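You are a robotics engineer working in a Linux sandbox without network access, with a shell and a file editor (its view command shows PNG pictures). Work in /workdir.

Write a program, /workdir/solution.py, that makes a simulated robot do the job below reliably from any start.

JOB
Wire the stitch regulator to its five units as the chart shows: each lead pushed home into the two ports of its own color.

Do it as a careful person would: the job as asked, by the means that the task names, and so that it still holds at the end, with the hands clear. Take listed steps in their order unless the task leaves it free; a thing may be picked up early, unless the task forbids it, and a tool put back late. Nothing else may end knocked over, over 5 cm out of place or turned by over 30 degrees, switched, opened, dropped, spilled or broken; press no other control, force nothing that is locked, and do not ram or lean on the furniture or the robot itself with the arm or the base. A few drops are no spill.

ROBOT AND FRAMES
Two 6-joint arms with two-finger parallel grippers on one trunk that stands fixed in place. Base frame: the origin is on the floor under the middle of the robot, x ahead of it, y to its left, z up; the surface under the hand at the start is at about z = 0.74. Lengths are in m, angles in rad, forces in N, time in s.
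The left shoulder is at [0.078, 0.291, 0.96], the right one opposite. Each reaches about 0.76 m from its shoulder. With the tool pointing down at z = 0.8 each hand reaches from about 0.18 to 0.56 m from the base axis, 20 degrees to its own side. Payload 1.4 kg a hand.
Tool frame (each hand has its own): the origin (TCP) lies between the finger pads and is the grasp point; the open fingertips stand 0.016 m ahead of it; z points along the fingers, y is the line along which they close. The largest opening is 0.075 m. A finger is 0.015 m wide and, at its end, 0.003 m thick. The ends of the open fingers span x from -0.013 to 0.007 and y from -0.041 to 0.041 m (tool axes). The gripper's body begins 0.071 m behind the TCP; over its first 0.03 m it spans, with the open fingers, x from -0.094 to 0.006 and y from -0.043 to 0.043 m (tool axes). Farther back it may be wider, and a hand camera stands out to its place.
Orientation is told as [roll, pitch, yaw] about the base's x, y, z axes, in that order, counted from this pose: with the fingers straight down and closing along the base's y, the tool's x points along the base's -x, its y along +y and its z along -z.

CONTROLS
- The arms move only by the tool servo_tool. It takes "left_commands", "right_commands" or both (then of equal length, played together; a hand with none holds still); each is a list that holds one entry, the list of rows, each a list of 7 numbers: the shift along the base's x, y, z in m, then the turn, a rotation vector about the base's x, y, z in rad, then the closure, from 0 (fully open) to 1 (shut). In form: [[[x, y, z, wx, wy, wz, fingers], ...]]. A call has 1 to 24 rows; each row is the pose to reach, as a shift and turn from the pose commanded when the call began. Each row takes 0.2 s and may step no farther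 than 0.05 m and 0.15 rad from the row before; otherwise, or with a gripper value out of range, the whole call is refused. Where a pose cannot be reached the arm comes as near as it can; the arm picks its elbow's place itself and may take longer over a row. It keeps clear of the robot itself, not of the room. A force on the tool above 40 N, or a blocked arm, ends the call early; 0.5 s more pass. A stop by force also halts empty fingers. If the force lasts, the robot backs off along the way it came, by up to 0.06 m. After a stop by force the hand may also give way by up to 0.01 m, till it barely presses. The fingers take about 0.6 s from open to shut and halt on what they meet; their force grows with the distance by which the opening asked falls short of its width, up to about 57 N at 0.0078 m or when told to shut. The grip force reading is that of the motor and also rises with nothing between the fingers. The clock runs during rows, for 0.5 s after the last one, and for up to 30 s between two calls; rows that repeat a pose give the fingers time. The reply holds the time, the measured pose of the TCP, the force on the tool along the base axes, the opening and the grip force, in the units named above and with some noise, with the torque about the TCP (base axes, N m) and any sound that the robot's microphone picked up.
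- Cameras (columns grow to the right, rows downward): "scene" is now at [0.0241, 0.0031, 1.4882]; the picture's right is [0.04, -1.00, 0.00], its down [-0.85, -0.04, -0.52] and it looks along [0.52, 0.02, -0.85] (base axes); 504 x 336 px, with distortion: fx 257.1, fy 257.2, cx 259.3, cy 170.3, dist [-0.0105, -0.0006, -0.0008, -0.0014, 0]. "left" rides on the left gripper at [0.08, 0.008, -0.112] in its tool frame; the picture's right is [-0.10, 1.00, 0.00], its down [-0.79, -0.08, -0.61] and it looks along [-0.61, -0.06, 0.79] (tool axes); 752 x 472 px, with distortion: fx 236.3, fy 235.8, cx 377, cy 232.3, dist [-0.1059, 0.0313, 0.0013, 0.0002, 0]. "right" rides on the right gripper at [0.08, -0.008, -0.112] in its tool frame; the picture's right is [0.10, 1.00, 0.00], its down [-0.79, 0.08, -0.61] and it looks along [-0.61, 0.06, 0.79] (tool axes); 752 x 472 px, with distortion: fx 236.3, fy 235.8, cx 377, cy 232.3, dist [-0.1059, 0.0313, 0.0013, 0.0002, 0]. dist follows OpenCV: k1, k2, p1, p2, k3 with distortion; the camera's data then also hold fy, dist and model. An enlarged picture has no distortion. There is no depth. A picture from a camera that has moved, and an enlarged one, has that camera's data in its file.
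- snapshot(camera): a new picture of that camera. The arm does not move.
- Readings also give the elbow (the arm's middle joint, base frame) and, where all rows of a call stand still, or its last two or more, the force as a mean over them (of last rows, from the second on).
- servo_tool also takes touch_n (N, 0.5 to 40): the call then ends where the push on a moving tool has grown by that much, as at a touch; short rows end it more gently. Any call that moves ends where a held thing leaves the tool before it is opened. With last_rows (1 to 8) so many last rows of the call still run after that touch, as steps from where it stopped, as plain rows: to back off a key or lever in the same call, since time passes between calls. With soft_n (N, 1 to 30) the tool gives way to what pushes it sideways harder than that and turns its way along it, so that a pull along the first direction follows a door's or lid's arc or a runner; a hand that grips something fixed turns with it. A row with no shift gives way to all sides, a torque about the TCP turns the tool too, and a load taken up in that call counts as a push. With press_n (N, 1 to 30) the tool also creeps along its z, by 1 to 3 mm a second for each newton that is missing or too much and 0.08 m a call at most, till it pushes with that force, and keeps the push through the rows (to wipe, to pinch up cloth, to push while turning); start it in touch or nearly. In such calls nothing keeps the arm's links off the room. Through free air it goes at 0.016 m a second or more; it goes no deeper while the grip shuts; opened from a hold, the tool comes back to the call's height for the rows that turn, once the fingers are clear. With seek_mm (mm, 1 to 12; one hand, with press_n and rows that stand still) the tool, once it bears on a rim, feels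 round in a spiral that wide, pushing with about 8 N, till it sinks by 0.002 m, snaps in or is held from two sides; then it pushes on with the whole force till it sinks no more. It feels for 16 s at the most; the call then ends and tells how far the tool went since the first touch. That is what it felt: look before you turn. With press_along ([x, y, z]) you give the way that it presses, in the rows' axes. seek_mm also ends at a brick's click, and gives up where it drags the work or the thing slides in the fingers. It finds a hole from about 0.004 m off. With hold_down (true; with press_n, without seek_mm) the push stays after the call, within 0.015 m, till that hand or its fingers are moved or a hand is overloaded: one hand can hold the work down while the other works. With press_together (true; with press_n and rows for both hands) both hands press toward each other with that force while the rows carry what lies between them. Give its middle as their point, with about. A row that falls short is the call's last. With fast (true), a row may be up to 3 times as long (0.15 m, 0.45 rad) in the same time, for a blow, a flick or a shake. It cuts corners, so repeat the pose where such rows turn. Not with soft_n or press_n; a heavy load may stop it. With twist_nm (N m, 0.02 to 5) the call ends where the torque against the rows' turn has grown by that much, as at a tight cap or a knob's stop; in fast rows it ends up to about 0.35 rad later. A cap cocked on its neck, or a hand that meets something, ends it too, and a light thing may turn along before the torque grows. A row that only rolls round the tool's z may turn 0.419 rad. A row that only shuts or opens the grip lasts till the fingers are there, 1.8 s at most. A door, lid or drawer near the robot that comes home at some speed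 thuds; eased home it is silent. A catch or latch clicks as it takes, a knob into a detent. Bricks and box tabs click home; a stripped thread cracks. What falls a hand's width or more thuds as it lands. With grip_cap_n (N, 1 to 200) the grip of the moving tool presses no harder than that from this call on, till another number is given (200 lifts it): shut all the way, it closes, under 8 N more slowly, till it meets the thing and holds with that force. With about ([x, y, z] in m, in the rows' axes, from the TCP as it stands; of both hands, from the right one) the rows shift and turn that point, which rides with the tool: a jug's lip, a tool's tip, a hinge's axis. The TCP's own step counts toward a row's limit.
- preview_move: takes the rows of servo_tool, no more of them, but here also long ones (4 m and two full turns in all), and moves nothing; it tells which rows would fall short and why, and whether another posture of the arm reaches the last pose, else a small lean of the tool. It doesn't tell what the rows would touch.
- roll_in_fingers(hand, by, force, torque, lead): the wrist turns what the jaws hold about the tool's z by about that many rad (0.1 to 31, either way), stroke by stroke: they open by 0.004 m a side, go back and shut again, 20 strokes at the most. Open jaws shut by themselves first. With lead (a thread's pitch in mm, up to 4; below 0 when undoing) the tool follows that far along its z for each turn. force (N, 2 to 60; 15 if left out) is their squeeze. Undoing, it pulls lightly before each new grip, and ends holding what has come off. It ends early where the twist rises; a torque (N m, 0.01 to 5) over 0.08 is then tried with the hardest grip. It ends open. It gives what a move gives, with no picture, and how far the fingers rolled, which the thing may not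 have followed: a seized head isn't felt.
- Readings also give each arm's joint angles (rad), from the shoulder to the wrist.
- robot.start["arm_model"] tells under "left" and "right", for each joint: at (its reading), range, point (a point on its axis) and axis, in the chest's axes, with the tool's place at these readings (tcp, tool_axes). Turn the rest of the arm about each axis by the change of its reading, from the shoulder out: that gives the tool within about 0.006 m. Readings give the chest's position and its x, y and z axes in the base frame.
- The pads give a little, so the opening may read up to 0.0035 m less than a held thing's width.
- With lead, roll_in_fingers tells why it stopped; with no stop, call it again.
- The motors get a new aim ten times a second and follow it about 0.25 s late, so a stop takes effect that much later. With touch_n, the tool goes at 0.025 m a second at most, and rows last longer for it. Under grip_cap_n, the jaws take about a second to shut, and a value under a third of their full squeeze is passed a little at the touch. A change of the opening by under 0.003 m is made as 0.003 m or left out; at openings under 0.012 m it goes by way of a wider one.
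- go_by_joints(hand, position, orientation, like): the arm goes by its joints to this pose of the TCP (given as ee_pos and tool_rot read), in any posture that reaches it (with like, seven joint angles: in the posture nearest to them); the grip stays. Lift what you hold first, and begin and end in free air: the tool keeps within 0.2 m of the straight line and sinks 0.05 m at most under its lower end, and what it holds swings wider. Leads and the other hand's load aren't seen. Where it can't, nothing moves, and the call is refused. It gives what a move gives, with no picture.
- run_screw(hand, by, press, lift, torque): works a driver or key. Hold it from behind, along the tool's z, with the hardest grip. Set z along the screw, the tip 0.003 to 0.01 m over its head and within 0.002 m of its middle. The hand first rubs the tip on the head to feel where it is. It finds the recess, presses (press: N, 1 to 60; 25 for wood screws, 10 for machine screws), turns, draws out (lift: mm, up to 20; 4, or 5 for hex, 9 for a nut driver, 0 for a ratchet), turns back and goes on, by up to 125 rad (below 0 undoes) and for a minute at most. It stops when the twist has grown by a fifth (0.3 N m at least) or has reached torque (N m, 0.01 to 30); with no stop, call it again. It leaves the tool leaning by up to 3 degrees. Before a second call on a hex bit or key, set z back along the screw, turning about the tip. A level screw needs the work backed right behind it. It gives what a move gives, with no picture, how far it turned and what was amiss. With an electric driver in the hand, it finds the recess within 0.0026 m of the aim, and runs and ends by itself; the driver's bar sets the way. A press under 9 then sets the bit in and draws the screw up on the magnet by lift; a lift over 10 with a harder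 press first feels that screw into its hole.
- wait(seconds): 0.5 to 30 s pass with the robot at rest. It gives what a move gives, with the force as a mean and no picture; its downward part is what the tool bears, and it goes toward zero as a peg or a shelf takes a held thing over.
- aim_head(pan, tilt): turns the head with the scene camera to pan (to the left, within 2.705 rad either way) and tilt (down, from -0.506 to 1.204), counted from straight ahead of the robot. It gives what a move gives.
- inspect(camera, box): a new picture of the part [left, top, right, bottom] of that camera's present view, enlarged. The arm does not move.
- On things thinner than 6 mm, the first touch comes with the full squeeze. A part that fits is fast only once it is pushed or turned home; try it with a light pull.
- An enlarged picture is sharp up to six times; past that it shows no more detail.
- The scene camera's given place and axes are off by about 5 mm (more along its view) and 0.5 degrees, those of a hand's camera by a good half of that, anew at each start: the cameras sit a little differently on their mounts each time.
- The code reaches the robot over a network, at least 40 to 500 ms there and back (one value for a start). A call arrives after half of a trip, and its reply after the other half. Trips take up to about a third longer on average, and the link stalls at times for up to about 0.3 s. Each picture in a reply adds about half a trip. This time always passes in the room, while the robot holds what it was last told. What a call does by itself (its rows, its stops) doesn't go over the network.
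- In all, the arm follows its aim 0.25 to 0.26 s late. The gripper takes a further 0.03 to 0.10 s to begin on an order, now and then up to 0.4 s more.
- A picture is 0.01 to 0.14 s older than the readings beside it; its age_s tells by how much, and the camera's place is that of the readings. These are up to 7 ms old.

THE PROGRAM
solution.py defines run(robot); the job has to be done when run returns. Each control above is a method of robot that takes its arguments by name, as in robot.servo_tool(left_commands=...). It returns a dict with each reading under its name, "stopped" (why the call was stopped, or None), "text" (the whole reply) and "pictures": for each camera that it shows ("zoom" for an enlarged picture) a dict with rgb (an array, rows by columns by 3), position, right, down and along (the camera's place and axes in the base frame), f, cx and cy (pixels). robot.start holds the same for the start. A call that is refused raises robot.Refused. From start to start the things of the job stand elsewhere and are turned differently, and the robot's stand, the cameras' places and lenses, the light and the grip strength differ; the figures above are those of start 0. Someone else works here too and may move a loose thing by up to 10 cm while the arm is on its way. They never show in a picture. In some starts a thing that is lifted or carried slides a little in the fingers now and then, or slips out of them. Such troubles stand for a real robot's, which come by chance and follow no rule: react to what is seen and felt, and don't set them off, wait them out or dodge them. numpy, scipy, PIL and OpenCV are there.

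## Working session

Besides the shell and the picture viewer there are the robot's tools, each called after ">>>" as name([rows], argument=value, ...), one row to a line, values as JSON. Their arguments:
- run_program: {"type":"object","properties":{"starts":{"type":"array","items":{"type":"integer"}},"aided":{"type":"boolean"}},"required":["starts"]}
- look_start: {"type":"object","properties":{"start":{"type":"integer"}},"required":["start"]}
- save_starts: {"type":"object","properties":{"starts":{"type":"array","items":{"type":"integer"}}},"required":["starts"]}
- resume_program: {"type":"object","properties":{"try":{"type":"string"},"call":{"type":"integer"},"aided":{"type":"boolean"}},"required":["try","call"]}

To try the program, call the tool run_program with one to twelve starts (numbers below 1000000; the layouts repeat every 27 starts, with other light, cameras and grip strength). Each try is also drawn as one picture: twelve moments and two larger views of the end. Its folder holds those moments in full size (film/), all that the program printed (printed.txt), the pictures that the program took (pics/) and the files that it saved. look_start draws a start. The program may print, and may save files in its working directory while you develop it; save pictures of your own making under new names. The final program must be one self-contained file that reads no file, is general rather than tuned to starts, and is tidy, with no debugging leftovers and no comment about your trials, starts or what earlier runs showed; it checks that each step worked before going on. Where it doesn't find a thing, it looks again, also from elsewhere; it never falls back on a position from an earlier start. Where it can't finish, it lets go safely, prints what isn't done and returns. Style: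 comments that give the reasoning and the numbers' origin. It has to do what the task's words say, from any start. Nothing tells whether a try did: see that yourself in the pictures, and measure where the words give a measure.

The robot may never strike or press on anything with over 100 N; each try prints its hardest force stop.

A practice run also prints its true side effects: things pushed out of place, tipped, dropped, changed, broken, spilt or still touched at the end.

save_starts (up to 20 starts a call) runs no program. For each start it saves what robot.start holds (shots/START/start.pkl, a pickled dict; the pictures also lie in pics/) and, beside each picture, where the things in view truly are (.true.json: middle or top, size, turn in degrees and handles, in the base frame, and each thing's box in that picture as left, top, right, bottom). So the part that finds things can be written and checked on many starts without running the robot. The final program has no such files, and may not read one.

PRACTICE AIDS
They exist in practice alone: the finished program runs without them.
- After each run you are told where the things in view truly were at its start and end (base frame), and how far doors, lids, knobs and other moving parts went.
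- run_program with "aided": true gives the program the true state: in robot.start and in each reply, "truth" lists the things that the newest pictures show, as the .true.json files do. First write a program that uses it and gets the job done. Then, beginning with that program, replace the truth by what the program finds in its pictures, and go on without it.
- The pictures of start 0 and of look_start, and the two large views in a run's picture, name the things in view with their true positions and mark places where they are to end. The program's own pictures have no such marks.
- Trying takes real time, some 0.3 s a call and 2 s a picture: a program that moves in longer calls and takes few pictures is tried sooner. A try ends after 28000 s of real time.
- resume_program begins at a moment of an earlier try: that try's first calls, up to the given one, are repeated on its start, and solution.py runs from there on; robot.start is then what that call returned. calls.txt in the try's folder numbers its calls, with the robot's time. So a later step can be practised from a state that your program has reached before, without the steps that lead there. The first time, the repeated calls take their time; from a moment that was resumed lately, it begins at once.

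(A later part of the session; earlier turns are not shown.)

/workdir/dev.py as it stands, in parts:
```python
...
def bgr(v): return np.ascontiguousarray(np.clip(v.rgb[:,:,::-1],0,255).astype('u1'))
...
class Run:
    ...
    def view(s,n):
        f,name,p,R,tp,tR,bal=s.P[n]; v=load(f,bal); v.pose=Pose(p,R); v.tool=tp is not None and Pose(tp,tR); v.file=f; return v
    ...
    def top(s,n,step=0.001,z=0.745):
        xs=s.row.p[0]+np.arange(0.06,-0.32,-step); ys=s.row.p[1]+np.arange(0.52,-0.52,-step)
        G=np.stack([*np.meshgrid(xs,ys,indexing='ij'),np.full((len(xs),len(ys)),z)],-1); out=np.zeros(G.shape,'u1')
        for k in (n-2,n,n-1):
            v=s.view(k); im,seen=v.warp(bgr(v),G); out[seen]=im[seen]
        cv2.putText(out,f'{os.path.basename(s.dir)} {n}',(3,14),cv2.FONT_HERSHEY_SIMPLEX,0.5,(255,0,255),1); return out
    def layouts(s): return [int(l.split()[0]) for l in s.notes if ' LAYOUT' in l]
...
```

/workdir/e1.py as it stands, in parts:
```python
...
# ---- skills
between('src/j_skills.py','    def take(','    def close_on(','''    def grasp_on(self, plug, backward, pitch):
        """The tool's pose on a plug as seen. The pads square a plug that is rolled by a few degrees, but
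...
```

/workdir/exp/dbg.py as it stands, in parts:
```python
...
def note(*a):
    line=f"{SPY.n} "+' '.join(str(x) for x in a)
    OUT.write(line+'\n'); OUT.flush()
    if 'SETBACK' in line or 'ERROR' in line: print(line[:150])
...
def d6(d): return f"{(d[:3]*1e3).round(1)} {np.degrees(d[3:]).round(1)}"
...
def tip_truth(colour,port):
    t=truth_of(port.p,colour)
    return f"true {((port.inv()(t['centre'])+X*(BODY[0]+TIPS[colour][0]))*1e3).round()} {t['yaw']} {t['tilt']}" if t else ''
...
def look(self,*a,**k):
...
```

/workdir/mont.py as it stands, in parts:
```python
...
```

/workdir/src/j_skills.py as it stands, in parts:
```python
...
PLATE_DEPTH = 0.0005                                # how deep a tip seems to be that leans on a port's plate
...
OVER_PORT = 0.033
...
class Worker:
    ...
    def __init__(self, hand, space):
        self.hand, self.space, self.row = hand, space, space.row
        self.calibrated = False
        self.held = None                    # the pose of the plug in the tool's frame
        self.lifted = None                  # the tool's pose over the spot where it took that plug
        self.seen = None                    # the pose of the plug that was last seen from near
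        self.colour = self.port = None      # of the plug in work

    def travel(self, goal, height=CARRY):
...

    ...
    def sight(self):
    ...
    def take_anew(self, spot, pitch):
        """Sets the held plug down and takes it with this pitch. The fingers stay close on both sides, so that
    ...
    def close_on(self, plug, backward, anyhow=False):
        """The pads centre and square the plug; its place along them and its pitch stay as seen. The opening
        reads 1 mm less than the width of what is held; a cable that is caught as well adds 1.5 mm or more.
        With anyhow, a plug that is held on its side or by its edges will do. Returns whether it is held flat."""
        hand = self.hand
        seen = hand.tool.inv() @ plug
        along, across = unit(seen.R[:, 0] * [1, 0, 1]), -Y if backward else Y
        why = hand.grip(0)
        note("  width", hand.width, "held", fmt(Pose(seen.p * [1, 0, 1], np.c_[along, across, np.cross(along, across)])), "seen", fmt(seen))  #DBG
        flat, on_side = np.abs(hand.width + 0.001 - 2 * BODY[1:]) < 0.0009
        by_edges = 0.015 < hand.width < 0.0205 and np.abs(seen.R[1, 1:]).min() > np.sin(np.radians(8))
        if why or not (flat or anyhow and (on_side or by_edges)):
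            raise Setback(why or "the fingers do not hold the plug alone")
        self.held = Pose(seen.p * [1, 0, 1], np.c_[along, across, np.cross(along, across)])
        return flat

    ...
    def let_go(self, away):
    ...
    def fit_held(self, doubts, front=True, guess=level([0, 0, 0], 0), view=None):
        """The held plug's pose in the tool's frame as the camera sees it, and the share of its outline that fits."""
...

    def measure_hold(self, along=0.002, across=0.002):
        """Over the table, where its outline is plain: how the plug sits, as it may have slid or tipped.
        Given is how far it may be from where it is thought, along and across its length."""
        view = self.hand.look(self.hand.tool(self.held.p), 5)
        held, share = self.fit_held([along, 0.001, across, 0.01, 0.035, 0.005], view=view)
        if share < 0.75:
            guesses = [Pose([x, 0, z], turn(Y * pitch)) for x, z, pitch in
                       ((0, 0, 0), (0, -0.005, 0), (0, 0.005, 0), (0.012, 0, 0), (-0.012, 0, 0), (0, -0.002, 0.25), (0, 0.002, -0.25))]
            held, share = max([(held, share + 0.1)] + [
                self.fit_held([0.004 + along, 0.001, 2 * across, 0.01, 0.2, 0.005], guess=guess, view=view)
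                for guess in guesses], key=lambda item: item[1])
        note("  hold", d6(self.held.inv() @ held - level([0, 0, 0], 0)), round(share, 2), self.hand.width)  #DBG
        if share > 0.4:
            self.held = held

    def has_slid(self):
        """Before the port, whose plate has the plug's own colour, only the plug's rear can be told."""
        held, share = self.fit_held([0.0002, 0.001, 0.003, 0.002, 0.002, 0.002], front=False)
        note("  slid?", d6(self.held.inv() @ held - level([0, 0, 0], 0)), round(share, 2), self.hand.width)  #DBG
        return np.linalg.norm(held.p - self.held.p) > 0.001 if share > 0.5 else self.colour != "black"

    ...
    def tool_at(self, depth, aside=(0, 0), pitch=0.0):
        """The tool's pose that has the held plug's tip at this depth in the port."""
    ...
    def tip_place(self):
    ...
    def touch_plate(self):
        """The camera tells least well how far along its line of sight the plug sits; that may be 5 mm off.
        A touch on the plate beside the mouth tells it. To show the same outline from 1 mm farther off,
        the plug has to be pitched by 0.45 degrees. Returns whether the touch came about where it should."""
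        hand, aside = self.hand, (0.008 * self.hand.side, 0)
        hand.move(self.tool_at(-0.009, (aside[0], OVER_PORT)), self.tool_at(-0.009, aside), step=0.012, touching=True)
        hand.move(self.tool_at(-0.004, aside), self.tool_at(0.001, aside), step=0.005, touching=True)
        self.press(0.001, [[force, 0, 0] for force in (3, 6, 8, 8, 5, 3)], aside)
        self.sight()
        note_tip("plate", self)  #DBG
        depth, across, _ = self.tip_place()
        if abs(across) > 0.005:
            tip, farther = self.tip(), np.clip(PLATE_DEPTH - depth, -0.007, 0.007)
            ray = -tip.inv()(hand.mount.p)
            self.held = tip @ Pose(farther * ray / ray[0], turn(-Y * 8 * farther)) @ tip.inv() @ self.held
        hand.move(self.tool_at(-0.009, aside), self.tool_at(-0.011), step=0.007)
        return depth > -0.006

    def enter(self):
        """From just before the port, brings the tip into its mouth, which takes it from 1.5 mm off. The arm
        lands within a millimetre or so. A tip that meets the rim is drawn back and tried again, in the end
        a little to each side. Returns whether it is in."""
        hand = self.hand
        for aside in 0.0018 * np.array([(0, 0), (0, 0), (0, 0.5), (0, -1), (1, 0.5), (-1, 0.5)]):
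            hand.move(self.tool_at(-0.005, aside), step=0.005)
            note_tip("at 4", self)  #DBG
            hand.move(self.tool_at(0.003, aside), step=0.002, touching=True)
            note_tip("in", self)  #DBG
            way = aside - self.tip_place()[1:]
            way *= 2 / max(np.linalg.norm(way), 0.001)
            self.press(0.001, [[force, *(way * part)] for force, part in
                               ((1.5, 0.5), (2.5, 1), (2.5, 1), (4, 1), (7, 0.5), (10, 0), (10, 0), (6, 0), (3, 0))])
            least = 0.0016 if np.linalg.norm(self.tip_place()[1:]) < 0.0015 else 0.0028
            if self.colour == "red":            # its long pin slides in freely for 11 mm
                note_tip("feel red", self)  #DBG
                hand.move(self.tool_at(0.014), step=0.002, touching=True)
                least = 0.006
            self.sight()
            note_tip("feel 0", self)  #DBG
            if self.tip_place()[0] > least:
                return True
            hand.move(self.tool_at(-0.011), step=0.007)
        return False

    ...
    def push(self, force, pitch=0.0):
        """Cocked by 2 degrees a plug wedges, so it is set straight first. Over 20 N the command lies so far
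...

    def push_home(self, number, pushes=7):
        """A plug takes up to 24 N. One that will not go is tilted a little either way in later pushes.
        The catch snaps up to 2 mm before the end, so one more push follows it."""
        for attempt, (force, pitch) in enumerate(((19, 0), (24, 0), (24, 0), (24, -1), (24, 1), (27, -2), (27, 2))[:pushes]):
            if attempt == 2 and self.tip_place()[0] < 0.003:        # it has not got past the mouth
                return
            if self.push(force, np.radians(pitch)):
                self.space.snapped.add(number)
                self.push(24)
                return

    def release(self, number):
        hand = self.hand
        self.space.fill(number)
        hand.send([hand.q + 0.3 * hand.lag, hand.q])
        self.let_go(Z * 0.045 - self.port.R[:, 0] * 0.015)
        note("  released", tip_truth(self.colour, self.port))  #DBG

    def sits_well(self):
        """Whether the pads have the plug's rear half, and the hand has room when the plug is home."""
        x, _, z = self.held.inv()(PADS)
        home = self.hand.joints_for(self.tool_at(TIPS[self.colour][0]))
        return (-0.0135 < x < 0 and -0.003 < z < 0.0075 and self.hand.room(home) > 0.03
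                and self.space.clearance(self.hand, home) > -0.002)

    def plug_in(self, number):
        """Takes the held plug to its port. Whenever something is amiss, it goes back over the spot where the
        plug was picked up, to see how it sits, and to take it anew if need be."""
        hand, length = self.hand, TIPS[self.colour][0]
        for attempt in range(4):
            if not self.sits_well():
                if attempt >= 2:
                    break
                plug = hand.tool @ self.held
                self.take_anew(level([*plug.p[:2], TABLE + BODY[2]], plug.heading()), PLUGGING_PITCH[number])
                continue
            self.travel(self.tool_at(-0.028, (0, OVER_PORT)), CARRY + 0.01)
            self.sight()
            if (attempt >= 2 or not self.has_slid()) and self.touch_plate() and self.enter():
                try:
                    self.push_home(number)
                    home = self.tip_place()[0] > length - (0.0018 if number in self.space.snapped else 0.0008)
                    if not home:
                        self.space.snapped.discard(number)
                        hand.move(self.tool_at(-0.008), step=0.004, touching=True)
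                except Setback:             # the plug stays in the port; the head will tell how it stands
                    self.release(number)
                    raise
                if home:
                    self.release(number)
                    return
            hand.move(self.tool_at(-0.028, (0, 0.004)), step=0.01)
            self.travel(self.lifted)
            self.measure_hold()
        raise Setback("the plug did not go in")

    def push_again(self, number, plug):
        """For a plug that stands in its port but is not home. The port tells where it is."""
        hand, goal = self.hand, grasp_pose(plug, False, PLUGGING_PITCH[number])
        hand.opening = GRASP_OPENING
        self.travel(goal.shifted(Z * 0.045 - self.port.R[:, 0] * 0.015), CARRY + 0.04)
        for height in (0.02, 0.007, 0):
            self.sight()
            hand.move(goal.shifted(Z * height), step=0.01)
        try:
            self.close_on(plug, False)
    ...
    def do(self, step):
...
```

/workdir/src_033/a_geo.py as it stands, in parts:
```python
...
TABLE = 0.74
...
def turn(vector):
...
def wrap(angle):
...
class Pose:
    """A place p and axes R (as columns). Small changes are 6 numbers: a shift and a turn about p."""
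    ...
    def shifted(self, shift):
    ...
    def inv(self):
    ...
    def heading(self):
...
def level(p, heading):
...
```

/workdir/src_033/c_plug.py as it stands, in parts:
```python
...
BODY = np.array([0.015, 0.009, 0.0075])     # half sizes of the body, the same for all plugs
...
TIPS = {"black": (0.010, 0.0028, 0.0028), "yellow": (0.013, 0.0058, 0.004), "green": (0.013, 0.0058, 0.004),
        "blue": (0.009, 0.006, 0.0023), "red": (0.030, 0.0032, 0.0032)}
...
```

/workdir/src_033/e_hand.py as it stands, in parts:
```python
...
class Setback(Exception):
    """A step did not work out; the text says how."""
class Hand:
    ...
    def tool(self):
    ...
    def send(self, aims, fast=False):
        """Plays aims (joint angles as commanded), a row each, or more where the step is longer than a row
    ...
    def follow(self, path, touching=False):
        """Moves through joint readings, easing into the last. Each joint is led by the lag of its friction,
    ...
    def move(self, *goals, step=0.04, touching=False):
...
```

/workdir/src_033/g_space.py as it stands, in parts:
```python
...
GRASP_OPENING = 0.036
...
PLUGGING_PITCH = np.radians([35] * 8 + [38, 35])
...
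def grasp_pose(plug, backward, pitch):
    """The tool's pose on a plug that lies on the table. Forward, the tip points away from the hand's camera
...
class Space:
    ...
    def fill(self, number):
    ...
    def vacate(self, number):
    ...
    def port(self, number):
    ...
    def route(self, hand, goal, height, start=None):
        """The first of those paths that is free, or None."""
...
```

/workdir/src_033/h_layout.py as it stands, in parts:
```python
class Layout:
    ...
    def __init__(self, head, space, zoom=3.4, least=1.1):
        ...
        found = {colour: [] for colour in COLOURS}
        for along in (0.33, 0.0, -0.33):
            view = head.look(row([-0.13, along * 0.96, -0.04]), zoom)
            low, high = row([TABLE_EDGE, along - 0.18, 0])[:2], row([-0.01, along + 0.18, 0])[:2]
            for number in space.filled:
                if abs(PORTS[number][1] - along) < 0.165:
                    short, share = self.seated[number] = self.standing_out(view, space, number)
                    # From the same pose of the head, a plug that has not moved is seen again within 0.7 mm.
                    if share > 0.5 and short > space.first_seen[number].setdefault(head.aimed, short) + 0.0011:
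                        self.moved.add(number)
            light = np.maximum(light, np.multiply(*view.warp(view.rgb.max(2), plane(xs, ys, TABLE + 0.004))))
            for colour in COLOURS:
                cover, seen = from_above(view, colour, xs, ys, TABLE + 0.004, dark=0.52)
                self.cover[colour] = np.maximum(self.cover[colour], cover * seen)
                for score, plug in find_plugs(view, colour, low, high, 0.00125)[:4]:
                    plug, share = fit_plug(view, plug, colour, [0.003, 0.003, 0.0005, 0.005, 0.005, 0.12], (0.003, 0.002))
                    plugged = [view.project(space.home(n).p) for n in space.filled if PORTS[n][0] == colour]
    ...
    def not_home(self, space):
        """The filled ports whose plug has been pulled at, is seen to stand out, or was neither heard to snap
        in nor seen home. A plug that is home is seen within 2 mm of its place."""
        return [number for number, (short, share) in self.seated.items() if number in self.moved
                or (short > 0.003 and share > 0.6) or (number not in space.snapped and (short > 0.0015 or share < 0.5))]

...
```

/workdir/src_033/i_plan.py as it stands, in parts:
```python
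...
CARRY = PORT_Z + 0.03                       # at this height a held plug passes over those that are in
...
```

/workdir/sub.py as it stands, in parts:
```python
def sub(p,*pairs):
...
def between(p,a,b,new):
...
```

View /workdir/o.png

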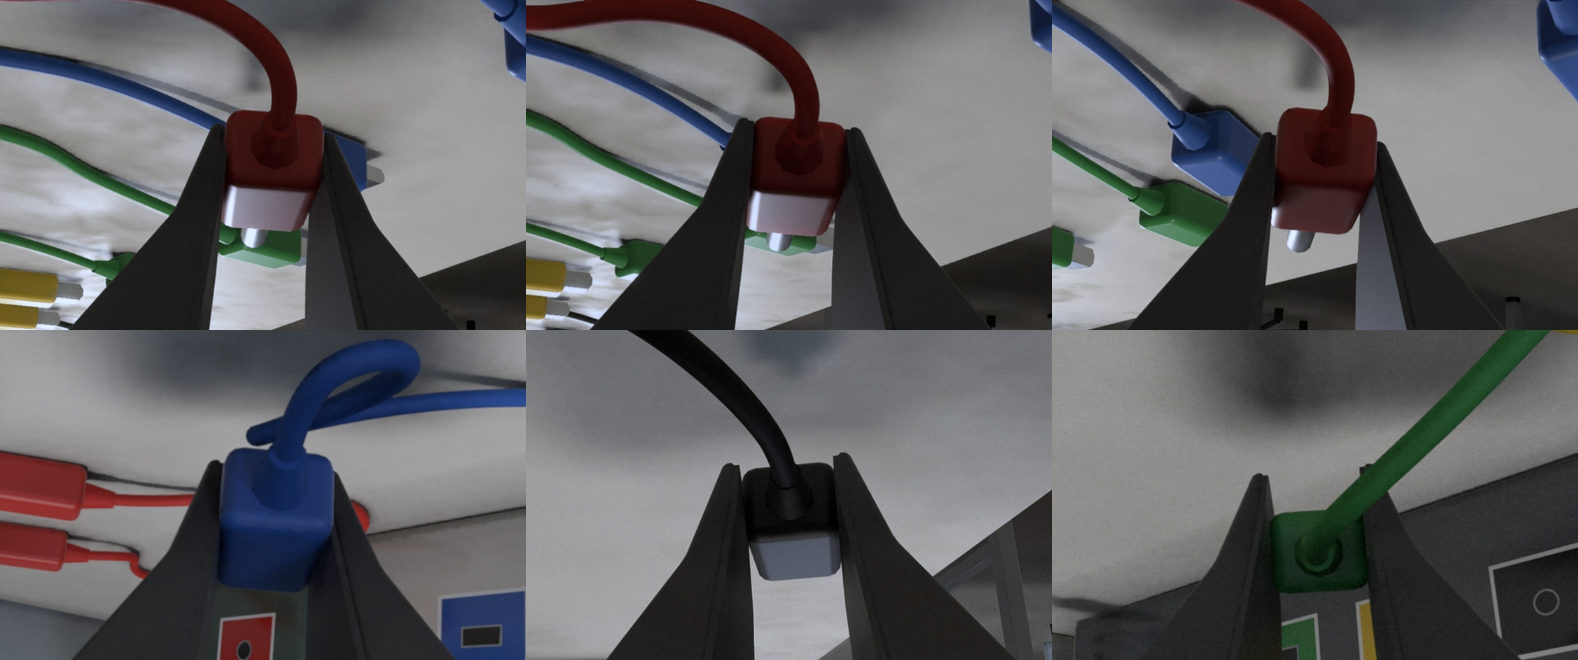

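```bash
cd /workdir && cat > an45.py <<'EOF'
import re,sys,numpy as np
def arrs(l): return [np.array(a.split(),float) for a in re.findall(r'\[([^\]]*)\]',l)]
out=[]
for f in sys.argv[1:]:
    hold=None
    for l in open(f'runs/{f}/notes.txt'):
        if ' STEP' in l: colour=l.split()[4]; hold=None
        if '  hold ' in l: hold=(float(l.split()[-2]),l.split()[0],arrs(l))
        if ' plate ' in l and hold:
            a=arrs(l); tilt=float(l.split()[-1]); yaw=float(l.split()[-2])
            if yaw>0: tilt=180-tilt
            out.append((hold[0],f[4:],hold[1],colour,a[0][0],round(a[1][1]-(90-tilt),1),round(abs(yaw)-90),hold[2][0][[0,2]],hold[2][1][1]))
out.sort(key=lambda o:o[0])
print(len(out))
for o in out:
    if o[0]<0.86 or abs(o[5])>3.5 or abs(o[4])>5: print(*o)
EOF
python3 an45.py $(cd runs; ls -d 032_* 033_*)
```

```text
204
0.54 start7 143 blue -3.9 1.5 -2 [0.5 3.8] 2.6
0.57 start30 448 red 0.9 -0.4 0 [0.8 0.3] -0.4
0.64 start27 80 red 1.4 -0.4 0 [0.1 0.2] -0.8
0.68 start10 123 green -8.9 11.5 -12 [-0.4  0. ] -0.4
0.69 start35 212 green -1.4 -28.0 2 [-0.2 -0. ] -0.0
0.78 start35 251 green -0.0 -24.5 1 [ 1.7 -0.1] 3.8
0.81 start7 257 red 2.3 -0.6 0 [-2.6  0.8] 0.4
0.83 start9 44 red 2.0 -0.2 -1 [-0.6  1.5] 0.8
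0.84 start7 76 black 2.0 -0.4 -1 [0.3 1.7] 0.1
0.85 start35 460 yellow 4.1 -2.8 -1 [5.1 1.1] -2.2
0.85 start36 574 black 0.2 -0.1 1 [4.3 1.2] -1.7
0.93 start33 419 blue 11.3 -3.6 1 [1.9 0.9] 1.9
1.0 start10 422 red 6.2 -1.9 -1 [4.2 1.2] -1.0
1.0 start30 577 black 3.1 -4.5 0 [1.7 1.1] -0.2
1.0 start33 223 yellow -5.8 3.1 0 [2.  4.2] -1.0
1.0 start37 329 red -5.8 3.6 0 [3.8 2.9] 1.7
```

```bash
cd /workdir && python3 brief.py 033_start29 190 420 | cut -c1-200; awk '$1>=260 && $1<=345' runs/033_start29/notes.txt | grep -E 'STEP|see|width|miss' | cut -c1-150 | head -32; cat > an46.py <<'EOF'
import sys
from dev import *
ims=[]
for a in sys.argv[1:]:
    name,n=a.split(':'); R=Run(name); n=int(n)
    if n in R.layouts(): im=R.top(n,0.001); im=cv2.resize(im,(752,275)); im=np.vstack([im,np.zeros((472-275,752,3),'u1')])
    else: im=cv2.resize(bgr(R.view(n)),(752,472))
    ims.append(cv2.resize(im,None,fx=0.8,fy=0.8))
while len(ims)%3: ims.append(ims[0]*0)
cv2.imwrite('o.png',np.vstack([np.hstack(ims[i:i+3]) for i in range(0,len(ims),3)]))
EOF
python3 an46.py 033_start29:260 033_start29:265 033_start29:267
```

```text
   [193] bla(-112,329 178) bla(-107,414 177) yel(-88,83 191) yel(-73,0 194) gre(-230,6 173) gre(-219,89 173) red(-146,-312 178) red(-144,-228 178) 
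193 3.4 left yellow (-88,83 191) B 15 -> (-87,230 75) g   [209] yel(-95,229 83) 
209 0.4 left yellow (-95,229 83) A 35 ->  1 g t2. f P! P   [242]  
242 5.5 right yellow (-73,0 194) B 25 -> (-80,75 270) g   [260] yel(-100,72 297) 
260 2.4 left yellow (-100,72 297) A 35 ->  4 g **  the fingers do not hold the plug alone   [274]  
274 4.0 left yellow (-102,68 298) A 35 ->  4 g **  the fingers do not hold the plug alone   [288]  
288 5.7 left yellow (-104,67 297) A 35 ->  4 g **  the fingers do not hold the plug alone   [302]  
302 7.1 left yellow (-104,67 298) A 35 ->  4 g **  the fingers do not hold the plug alone   [316]  
316 9.1 right yellow (-104,68 297) A -12 -> (-150,134 300) g   [335] yel(-151,131 262) 
335 2.0 left yellow (-151,131 262) A 35 ->  4 g t1.8 f P! P   [368]  
368 5.1 left black (-107,414 177) B 3 -> (-169,454 105) g   [384] bla(-167,447 150) bla(-141,336 174) 
384 2.6 left black (-167,447 150) A 3 -> (-167,447 112) 3 g g t1.9 f P! P
260 STEP 2.4 left yellow (-100,72 297) A 35 ->  4
263   see yellow [-102.9   68.9  -29.1] [ 42.6  -0.6 -62.6] 1.0 err [-7.  1.  1.] -1
265   see yellow [-102.8   68.6  -29.2] [ 43.   -0.5 -62.5] 1.0 err [-7.  1.  1.] -1
267   see yellow [-102.    68.3  -28.8] [ 43.4  -0.6 -62.4] 0.96 err [-6.  0.  1.] -1
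267   grasp miss [-3.4 -1.4 -1. ] [-0.8  0.5  2.5]
268   width 0.0211 held [-8.1  0.  19.1] [180.  -34.2 180. ] seen [-8.1  1.7 19.1] [-151.2  -34.2  179.7]
274 STEP 4.0 left yellow (-102,68 298) A 35 ->  4
277   see yellow [-105.4   67.5  -28.4] [ 37.8   1.6 -63.3] 0.99 err [-8.  1.  2.] 0
279   see yellow [-104.6   67.4  -28.4] [ 38.1   1.5 -63. ] 1.0 err [-7.  1.  2.] 1
281   see yellow [-104.3   67.5  -28.4] [ 38.5   1.5 -62.9] 1.0 err [-6.  1.  2.] 1
281   grasp miss [-1.  -0.7  0.6] [1.2 1.  1. ]
282   width 0.0207 held [-5.4  0.  18.9] [180. -36. 180.] seen [-5.4  0.6 18.9] [-156.4  -36.  -180. ]
288 STEP 5.7 left yellow (-104,67 297) A 35 ->  4
291   see yellow [-105.6   67.7  -28.4] [ 37.1   1.5 -62.8] 1.0 err [-7.  1.  2.] -0
293   see yellow [-104.7   68.   -28.5] [ 37.4   1.4 -62.5] 1.0 err [-6.  1.  2.] 0
295   see yellow [-104.4   67.3  -28.5] [ 37.8   1.1 -62.4] 1.0 err [-6.  0.  1.] 0
295   grasp miss [-2.9  0.1 -0.6] [-0.4  1.4  2.5]
296   width 0.0207 held [-7.7  0.  18.8] [180.  -35.7 180. ] seen [-7.7  0.1 18.8] [-157.2  -35.7  180. ]
302 STEP 7.1 left yellow (-104,67 298) A 35 ->  4
305   see yellow [-105.4   68.1  -28.6] [ 36.9   1.6 -62.9] 1.0 err [-8.  1.  1.] 1
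307   see yellow [-104.8   67.8  -28.8] [ 37.2   1.3 -62.7] 1.0 err [-7.  1.  1.] 1
309   see yellow [-103.9   67.8  -28.3] [ 37.5   1.1 -62.5] 1.0 err [-6.  1.  2.] 1
309   grasp miss [-1.9 -0.3 -0.5] [-0.2  0.3  1. ]
310   width 0.0207 held [-6.7  0.  18.4] [180. -36. 180.] seen [-6.7  0.5 18.4] [-157.6  -36.  -179.9]
316 STEP 9.1 right yellow (-104,68 297) A -12 -> (-150,134 300) 
319   see yellow [-105.8   71.7  -28.6] [ 36.5  -0.1 -62.1] 1.0 err [-7.  5.  1.] 1
321   see yellow [-105.1   71.6  -27.9] [ 37.8   0.4 -62.4] 1.0 err [-6.  5.  2.] 0
323   see yellow [-104.1   70.2  -29.1] [ 38.3   0.4 -62.5] 1.0 err [-5.  3.  1.] 0
323   grasp miss [-1.  -0.3  4.5] [-0.5 -0.1  0.9]
325   see yellow [-103.5   69.8  -29.4] [ 38.6   0.3 -62.6] 1.0 err [-5.  3.  1.] 0
325   grasp miss [-1.   0.7  2.6] [-5.4 -4.6  1.2]
326   width 0.0175 held [-6.2 -0.  15.3] [180.   11.9 180. ] seen [-6.2 -1.5 15.3] [-156.8   11.9 -179.6]
```

View /workdir/o.png

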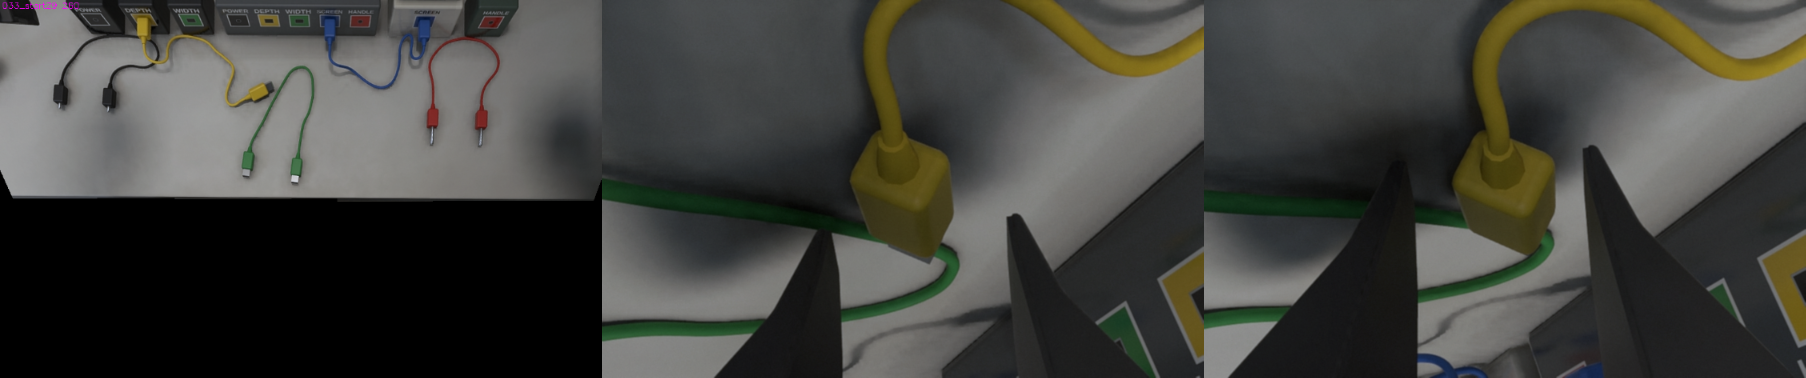

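```bash
cd /workdir && cat > ed.py <<'EOF'
from sub import *
p='src/j_skills.py'
sub(p,("0.015 < hand.width < 0.0205","0.015 < hand.width < 0.0217"),
("        self.lifted = None  ","        self.plainly_held = False           # whether its outline bore that pose out\n        self.lifted = None  "))
between(p,'    def measure_hold(','    def has_slid(','''    def see_hold(self, along, across):
        """How the held plug sits, which may have slid or tipped, and the share of its outline that fits."""
        view = self.hand.look(self.hand.tool(self.held.p), 5)
        held, share = self.fit_held([along, 0.001, across, 0.01, 0.035, 0.005], view=view)
        if share < 0.75:
            guesses = [Pose([x, 0, z], turn(Y * pitch)) for x, z, pitch in
                       ((0, 0, 0), (0, -0.005, 0), (0, 0.005, 0), (0.012, 0, 0), (-0.012, 0, 0), (0, -0.002, 0.25), (0, 0.002, -0.25))]
            held, share = max([(held, share + 0.1)] + [
                self.fit_held([0.004 + along, 0.001, 2 * across, 0.01, 0.2, 0.005], guess=guess, view=view)
                for guess in guesses], key=lambda item: item[1])
        note("  hold", d6(self.held.inv() @ held - level([0, 0, 0], 0)), round(share, 2), self.hand.width)  #DBG
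        return held, share

    def measure_hold(self, along=0.002, across=0.002):
        """Done over the table, where the outline is plain. Given is how far the plug may be from where it is
        thought, along and across its length. Glare on its top spoils the outline or feigns a tilt; a second
        look with the hand turned by 25 degrees is free of it."""
        hand = self.hand
        held, share = self.see_hold(along, across)
        if share < 0.8 or abs((self.held.inv() @ held).R[2, 0]) > 0.15:
            yaw = np.copysign(np.radians(25), wrap(self.row.heading() - (hand.tool @ self.held).heading()))
            path = self.space.route(hand, hand.tool + np.r_[0, 0, 0, Z * yaw], 0)
            if path:
                hand.follow(path)
                held, share = max((held, share), self.see_hold(along, across), key=lambda item: item[1])
        self.plainly_held = share > 0.8
        if share > 0.4:
            self.held = held

''')
between(p,'    def push_home(','    def sits_well(','''    def push_home(self, number, pushes=7):
        """A plug takes up to 24 N. One that will not go is tilted a little either way in later pushes. The catch
        snaps up to 3 mm before the end, so one more push follows it. A plug that is home is felt within 0.8 mm of
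        its full depth; one that pinches a cable stays 3.5 mm short. Returns whether it is home."""
        for attempt, (force, pitch) in enumerate(((19, 0), (24, 0), (24, 0), (24, -1), (24, 1), (27, -2), (27, 2))[:pushes]):
            if attempt == 2 and self.tip_place()[0] < 0.003:        # it has not got past the mouth
                break
            if self.push(force, np.radians(pitch)):
                self.space.snapped.add(number)
                self.push(24)
                break
        return self.tip_place()[0] > TIPS[self.colour][0] - (0.0018 if number in self.space.snapped else 0.0008)

    def release(self, number):
        hand = self.hand
        self.space.fill(number)
        hand.send([hand.q + 0.3 * hand.lag, hand.q])
        self.let_go(Z * 0.045 - self.port.R[:, 0] * 0.015)
        note("  released", tip_truth(self.colour, self.port))  #DBG

    def finish(self, number, pushes=7):
        """Pushes the plug home and lets go of it, or else draws it out. Returns whether it is home."""
        try:
            home = self.push_home(number, pushes)
            if not home:
                self.space.vacate(number)
                self.hand.move(self.tool_at(-0.008), step=0.004, touching=True)
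        except Setback:
            if self.tip_place()[0] > 0.002:         # it stays in the port; the head will tell how it stands
                self.release(number)
            raise
        if home:
            self.release(number)
        return home

''')
between(p,'    def plug_in(','    def do(','''    def plug_in(self, number):
        """Takes the held plug to its port. Whenever something is amiss, it goes back over the spot where the
        plug was picked up, to see how it sits, and to take it anew if need be. The last two attempts go on
        even if the pictures leave doubt."""
        hand = self.hand
        for attempt in range(4):
            last = attempt >= 2
            if not (self.sits_well() and (last or self.plainly_held)):
                if last:
                    break
                plug = hand.tool @ self.held
                self.take_anew(level([*plug.p[:2], TABLE + BODY[2]], plug.heading()), PLUGGING_PITCH[number])
                continue
            self.travel(self.tool_at(-0.028, (0, OVER_PORT)), CARRY + 0.01)
            self.sight()
            if (last or not self.has_slid()) and self.touch_plate() and self.enter() and self.finish(number):
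                return
            hand.move(self.tool_at(-0.028, (0, max(self.tip_place()[2], 0.004))), step=0.01)
            self.travel(self.lifted)
            self.measure_hold()
        raise Setback("the plug did not go in")

    def push_again(self, number, plug):
        """For a plug that stands in its port but is not home. The port tells where it is."""
        hand, goal = self.hand, grasp_pose(plug, False, PLUGGING_PITCH[number])
        hand.opening = GRASP_OPENING
        self.travel(goal.shifted(Z * 0.045 - self.port.R[:, 0] * 0.015), CARRY + 0.04)
        for height in (0.02, 0.007, 0):
            self.sight()
            hand.move(goal.shifted(Z * height), step=0.01)
        try:
            self.close_on(plug, False)
        except Setback:
            if hand.width < BODY[1]:                # there is no plug
                self.space.vacate(number)
            raise
        if not self.finish(number, 3 if number in self.space.snapped else 7):
            raise Setback("the plug did not go in")

''')
sub('src/h_layout.py',("if share > 0.5 and short > space","if share > 0.45 and short > space"),
("or (short > 0.003 and share > 0.6) or (number not in space.snapped and (short > 0.0015 or share < 0.5))]",
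 "or (short > 0.0022 and share > 0.45) or (number not in space.snapped and (short > 0.0015 or share < 0.45))]"))
EOF
python3 ed.py && sed -i 's/^FILLED=.*/FILLED=[]/; s/^STEPS=2/STEPS=50/' exp/dbg.py && ./b.sh exp/dbg.py && cat runs/03[23]*/notes.txt | grep SEATED | grep -oE '[0-9]:-?[0-9.]+/[0-9.]+' | awk -F'[:/]' '$2>1.6 || $3<0.5 {print}' | sort | uniq -c | sort -rn | head -30
```

```text
      6 3:3.5/0.5
      5 9:1.7/0.8
      4 6:-0.5/0.4
      2 9:1.8/0.8
      2 6:3.1/0.5
      1 7:0.1/0.4
      1 7:-0.7/0.4
      1 7:-0.6/0.4
      1 7:-0.4/0.4
      1 7:-0.2/0.4
      1 6:3.2/0.5
      1 6:3.0/0.4
      1 6:2.9/0.5
      1 6:2.9/0.4
      1 6:2.5/0.4
      1 6:-0.4/0.4
      1 4:1.7/0.7
      1 4:0.8/0.4
      1 3:3.4/0.5
      1 3:2.3/0.7
      1 3:2.1/0.9
```

```bash
cd /workdir && cat > ed.py <<'EOF'
from sub import *
p='src/j_skills.py'
sub(p,("""        if not self.finish(number, 3 if number in self.space.snapped else 7):
            raise Setback("the plug did not go in")
""","""        if number in self.space.snapped:            # it has been home, so nothing is in its way
            self.push_home(number, 3)
            self.release(number)
        elif not self.finish(number):
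            raise Setback("the plug did not go in")
"""),
("def finish(self, number, pushes=7):","def finish(self, number):"),("self.push_home(number, pushes)","self.push_home(number)"))
sub('src/h_layout.py',("if share > 0.45 and short > space","if share > 0.5 and short > space"),
("or (short > 0.0022 and share > 0.45) or (number not in space.snapped and (short > 0.0015 or share < 0.45))]",
 "or (short > 0.0022 and share > 0.6) or (number not in space.snapped and (short > 0.0015 or share < 0.5))]"))
EOF
python3 ed.py && ./b.sh exp/dbg.py && awk '$1>=371 && $1<=455' runs/033_start33/notes.txt | grep -vE 'SEATED|LAYOUT' | cut -c1-150; awk '$1>=314 && $1<=369' runs/033_start37/notes.txt | grep -vE 'SEATED|LAYOUT|see ' | cut -c1-150
```

```text
371 STEP 3.2 right blue (-106,-207 280) A 3 -> (-136,-237 300) 8
374   see blue [-108.4 -205.2  -31.6] [ 32.5  -0.4 -79.2] 1.0 err [-1. -2. -1.] -0
376   see blue [-108.5 -205.4  -29.3] [ 33.3  -0.3 -78.9] 1.0 err [-1. -3.  2.] 0
378   see blue [-109.2 -205.1  -29.6] [ 33.6   0.  -78.8] 0.99 err [-2. -2.  1.] 0
378   grasp miss [-0.2  0.2 -0.3] [0.4 0.5 1.6]
379   width 0.0169 held [-5.  -0.  12.7] [180.  -3. 180.] seen [-5.  -0.1 12.7] [-161.5   -3.  -179.6]
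383   ! servo_tool stopped in row 8 (right hand): the held thing left the tool; the commanded pose is now the measured one []
384 SETBACK stopped in row 8 (right hand): the held thing left the tool; the commanded pose is now the measured one
390 STEP 3.1 right blue (-138,-231 294) A 20 -> (-168,-261 310) 8
393   see blue [-138.7 -229.5  -31.2] [ 30.9  -1.2 -64.8] 1.0 err [-1. -2. -0.] 0
395   see blue [-138.9 -230.   -28.9] [ 30.9  -0.8 -64.8] 0.98 err [-1. -2.  2.] 0
397   see blue [-138.4 -231.3  -28.9] [ 30.5  -0.5 -65.2] 0.86 err [-0. -3.  2.] -0
397   grasp miss [ 0.4 -3.3 -0.7] [ 0.7 -0.8  1.8]
398   width 0.0171 held [-4.9  0.  14.9] [180.  -19.4 180. ] seen [-4.9  3.4 14.9] [-164.3  -19.4 -179.3]
402   grasp miss [-1.2  2.1  0.5] [-0.4 -2.6  0.4]
403   width 0.0171 held [-5.4 -0.  19.3] [180. -38. 180.] seen [-5.4 -2.2 19.3] [179.4 -38.  180. ]
405   hold [3.9 0.4 2.3] [ 1.  -3.1 -0. ] 1.0 0.0171
409   grasp miss [0.2 2.5 1.3] [ 0.2 -1.1  2. ]
410   width 0.0173 held [-3.9 -0.  19.1] [180.  -37.7 180. ] seen [-3.9 -2.6 19.1] [ 179.6  -37.7 -179.7]
412   hold [8.9 0.2 2. ] [-0.4  4.3  0.1] 0.91 0.0173
416   grasp miss [-0.1  0.2  0. ] [0.  1.  0.2]
417   width 0.0171 held [-4.8 -0.  18.3] [180.  -38.1 180. ] seen [-4.8 -0.3 18.3] [ 179.4  -38.1 -179.7]
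419   hold [1.9 0.4 0.9] [ 0.6  1.9 -0.1] 0.93 0.0171
424   plate [11.3 -5.7  9.5] [ 1.1 -2.6 -0.4] [-2.  -0.9  1.3]  true [-0. -4. 11.] -91.0 89
426   at 4 [-5.6 -0.1  0.3] [-0.2 -0.3 -0.1] [-2.5 -1.7  0. ]  true [-10.   2.   0.] -91.0 90
427   in [ 1.7  0.5 -0.5] [ 0.   0.  -0.2] [-2.  -0.8  0.1]  true [-3.  3.  0.] -91.0 89
429   feel 0 [ 4.4 -1.7  1.5] [-0.  -0.6 -0.7] [-0.1  1.6 -0.7]  true [1. 1. 1.] -91.0 90
430   straight [ 2.2 -0.4 -1.9] [-0.   0.9 -0.1] [0.6 0.7 1.5]  true [-0. -1. -1.] -91.0 91
432   push 19 [ 4.4 -2.4 -1. ] [-0.4  0.7  0. ] [-5.3 -2.2  0.7]  true [ 1.  0. -1.] -90.0 91
434   push 24 [ 4.3 -2.3 -0.7] [-0.4  0.2  0. ] [-5.6 -0.3 -0.1]  true [ 1.  0. -1.] -90.0 90
436   push 24 [ 4.3 -2.2 -0.7] [-0.3  0.4 -0.1] [-6.7 -2.2  0.4]  true [ 1.  0. -1.] -90.0 90
437   straight [ 0.7 -1.3 -3.1] [-0.4 -0.1  0.1] [0.6 1.1 0.8]  true [-2. -2. -3.] -90.0 90
439   push 24 [ 4.3 -2.2 -1.7] [-0.  -0.6  0.1] [-11.2  -3.4   3.4]  true [ 1.  0. -2.] -90.0 90
440   straight [ 3.8  1.5 -1.1] [-0.   1.1  0. ] [-2.3 -1.5  0. ]  true [1. 3. 0.] -90.0 85
442   push 24 [9.3 0.1 1.7] [0.2 0.7 0.2] [-1.7  1.4  0.4]  true [6. 2. 2.] -90.0 85
443   straight [7.7 2.  0.1] [ 0.3 -1.6  0.4] [-0.6 -0.8  3. ]  true [ 5.  2. -1.] -90.0 92
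445   push 27 [13.  -0.2  0.5] [ 0.5 -2.6 -0. ] [-2.   0.   2.3] snap true [ 9.  2. -1.] -90.0 93
446   straight [12.1  1.   0. ] [ 0.9 -0.7 -0.2] [-0.7 -1.7 -4. ]  true [9. 2. 0.] -90.0 91
448   push 24 [13.3 -0.3  0.3] [ 0.8 -1.  -0.1] [-5.  -2.1  3.1]  true [9. 2. 0.] -90.0 91
451   released true [9. 2. 0.] -90.0 91
455 STEP 5.4 right red (-99,-311 207) B 3 -> (-221,-241 105) 
314 STEP 1.8 right red (-165,-365 237) A -12 -> (-162,-340 268) 9
321   grasp miss [ 1.4 -1.9 -1.6] [-0.3  1.5  1.2]
322   width 0.017 held [-2.9  0.  12.1] [180.   11.8 180. ] seen [-2.9  1.9 12.1] [-178.3   11.8  180. ]
326   grasp miss [-0.4  0.7  0.7] [-1.2 -0.9  0.3]
327   width 0.0168 held [-4.9 -0.  18.4] [180.  -34.7 180. ] seen [-4.9 -0.8 18.4] [ 179.9  -34.7 -179.8]
329   hold [ 3.8 -0.3  2.9] [ 1.5  1.7 -0. ] 1.0 0.0168
332   slid? [-0.   0.2 -0. ] [-0.  0.  0.] 1.0 0.0168
335   plate [-5.8 -8.4 -3.9] [-0.   0.6  0.1] [-5.4  1.3  2.2]  true [ 6. -7. -5.] -90.0 93
337   at 4 [-4.5  1.3  0.4] [ 0.2 -0.   0.1] [-2.4 -1.  -0.1]  true [ 2. -0.  3.] -90.0 91
338   in [ 0.6 -2.2 -1.9] [-0.2  0.2 -0.2] [-3.1  1.5  0.6]  true [ 7. -0.  1.] -90.0 90
339   feel red [ 2.  -1.  -0.6] [ 0.   0.  -0.2] [-0.9  0.3 -1.2]  true [ 7. -0.  1.] -90.0 90
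341   feel 0 [12.   1.1 -2.6] [0.  1.  0.3] [-4.2 -0.4  0.3]  true [16.  1.  0.] -90.0 90
342   straight [12.   0.3 -0.3] [ 0.1 -0.1  0.1] [-2.3  0.5  0.7]  true [15.  1.  1.] -90.0 88
344   push 19 [14.1  1.1  1.3] [ 0.4 -0.4  0.2] [-4.4 -1.5  1.9]  true [18.  1.  2.] -90.0 87
345   ! servo_tool stopped in row 8 (right hand): the arm was blocked; the commanded pose is now the measured one []
347   push 24 [14.5  1.3  0.4] [0.5 0.7 0.2] [ 0.6 -0.5 -0.5]  true [18.  1.  2.] -90.0 86
348   straight [15.1  2.   1.1] [0.3 0.  0.3] [ 1.   0.1 -0.7]  true [18.  1.  1.] -90.0 87
350   push 24 [14.8  1.1  0.6] [0.6 0.  0.2] [-4.7  0.1  0.7]  true [18.  1.  1.] -90.0 87
351   straight [14.2  2.3  0.5] [ 0.1 -0.5  0.3] [0.4 1.  2.2]  true [18.  1.  1.] -90.0 88
353   push 24 [16.   0.8  1.1] [ 0.2 -0.8  0.1] [-6.6  1.5  3.1]  true [20.  1.  1.] -90.0 88
354   straight [15.5  0.4 -0.5] [0.  0.7 0.1] [-2.9  1.2  0.3]  true [20.  1.  1.] -90.0 87
356   push 24 [15.9  0.9 -0.5] [0.1 1.2 0.1] [-3.1  0.8 -2.1]  true [20.  1.  1.] -90.0 87
357   straight [15.5  2.3 -0.2] [ 0.2 -2.1  0.3] [ 0.8 -0.6  2.1]  true [20.  1.  0.] -90.0 90
359   push 27 [31.6  0.4  4.1] [ 0.1 -5.1 -0.2] [-4.2 -0.1 -0.8] snap true [36.  1.  0.] -90.0 89
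360   straight [30.8  0.1 -0.5] [-0.2 -0.5 -0.1] [-2.3  0.7 -1.4]  true [36.  1.  1.] -90.0 88
362   push 24 [31.4  0.4  0.1] [ 0.  -0.6 -0.1] [-5.5  0.6  0.1]  true [36.  1.  1.] -90.0 88
365   released true [36.  1.  0.] -90.0 89
369 STEP 3.3 left black (-199,235 206) B -12 -> (-172,120 285) 
```

```bash
cd /workdir && cat > ed.py <<'EOF'
from sub import *
p='src/j_skills.py'
between(p,"        depth, across, _ = self.tip_place()\n","    def enter(","""        depth, across, _ = self.tip_place()
        farther = PLATE_DEPTH - depth
        if abs(across) > 0.005 and abs(farther) < 0.007:            # clear of the mouth, so truly on the plate
            tip = self.tip()
            ray = -tip.inv()(hand.mount.p)
            self.held = tip @ Pose(farther * ray / ray[0], turn(-Y * 8 * farther)) @ tip.inv() @ self.held
        hand.move(self.tool_at(min(depth, 0) - 0.009, aside), self.tool_at(min(depth, 0) - 0.011), step=0.007)
        return abs(farther) < 0.007

""")
sub(p,("self.tool_at(min(depth, 0) - 0.009, aside), self.tool_at(min(depth, 0) - 0.011)","self.tool_at(-0.009, aside), self.tool_at(-0.011)"))
EOF
python3 ed.py && ./b.sh exp/dbg.py && sed -n '/def touch_plate/,/def enter/p' src/j_skills.py; python3 -c "import pyflakes" ; awk 'length>130 && !/#DBG/ {print FILENAME": "length}' src/*.py | sort | uniq -c | wc -l
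```

```text
    def touch_plate(self):
        """The camera tells least well how far along its line of sight the plug sits; that may be 5 mm off.
        A touch on the plate beside the mouth tells it. To show the same outline from 1 mm farther off,
        the plug has to be pitched by 0.45 degrees. Returns whether the touch came about where it should."""
        hand, aside = self.hand, (0.008 * self.hand.side, 0)
        hand.move(self.tool_at(-0.009, (aside[0], OVER_PORT)), self.tool_at(-0.009, aside), step=0.012, touching=True)
        hand.move(self.tool_at(-0.004, aside), self.tool_at(0.001, aside), step=0.005, touching=True)
        self.press(0.001, [[force, 0, 0] for force in (3, 6, 8, 8, 5, 3)], aside)
        self.sight()
        note_tip("plate", self)  #DBG
        depth, across, _ = self.tip_place()
        farther = PLATE_DEPTH - depth
        if abs(across) > 0.005 and abs(farther) < 0.007:            # clear of the mouth, so truly on the plate
            tip = self.tip()
            ray = -tip.inv()(hand.mount.p)
            self.held = tip @ Pose(farther * ray / ray[0], turn(-Y * 8 * farther)) @ tip.inv() @ self.held
        hand.move(self.tool_at(-0.009, aside), self.tool_at(-0.011), step=0.007)
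        return abs(farther) < 0.007

    def enter(self):
5Traceback (most recent call last):
  File "<string>", line 1, in <module>
    import pyflakes
ModuleNotFoundError: No module named 'pyflakes'
```

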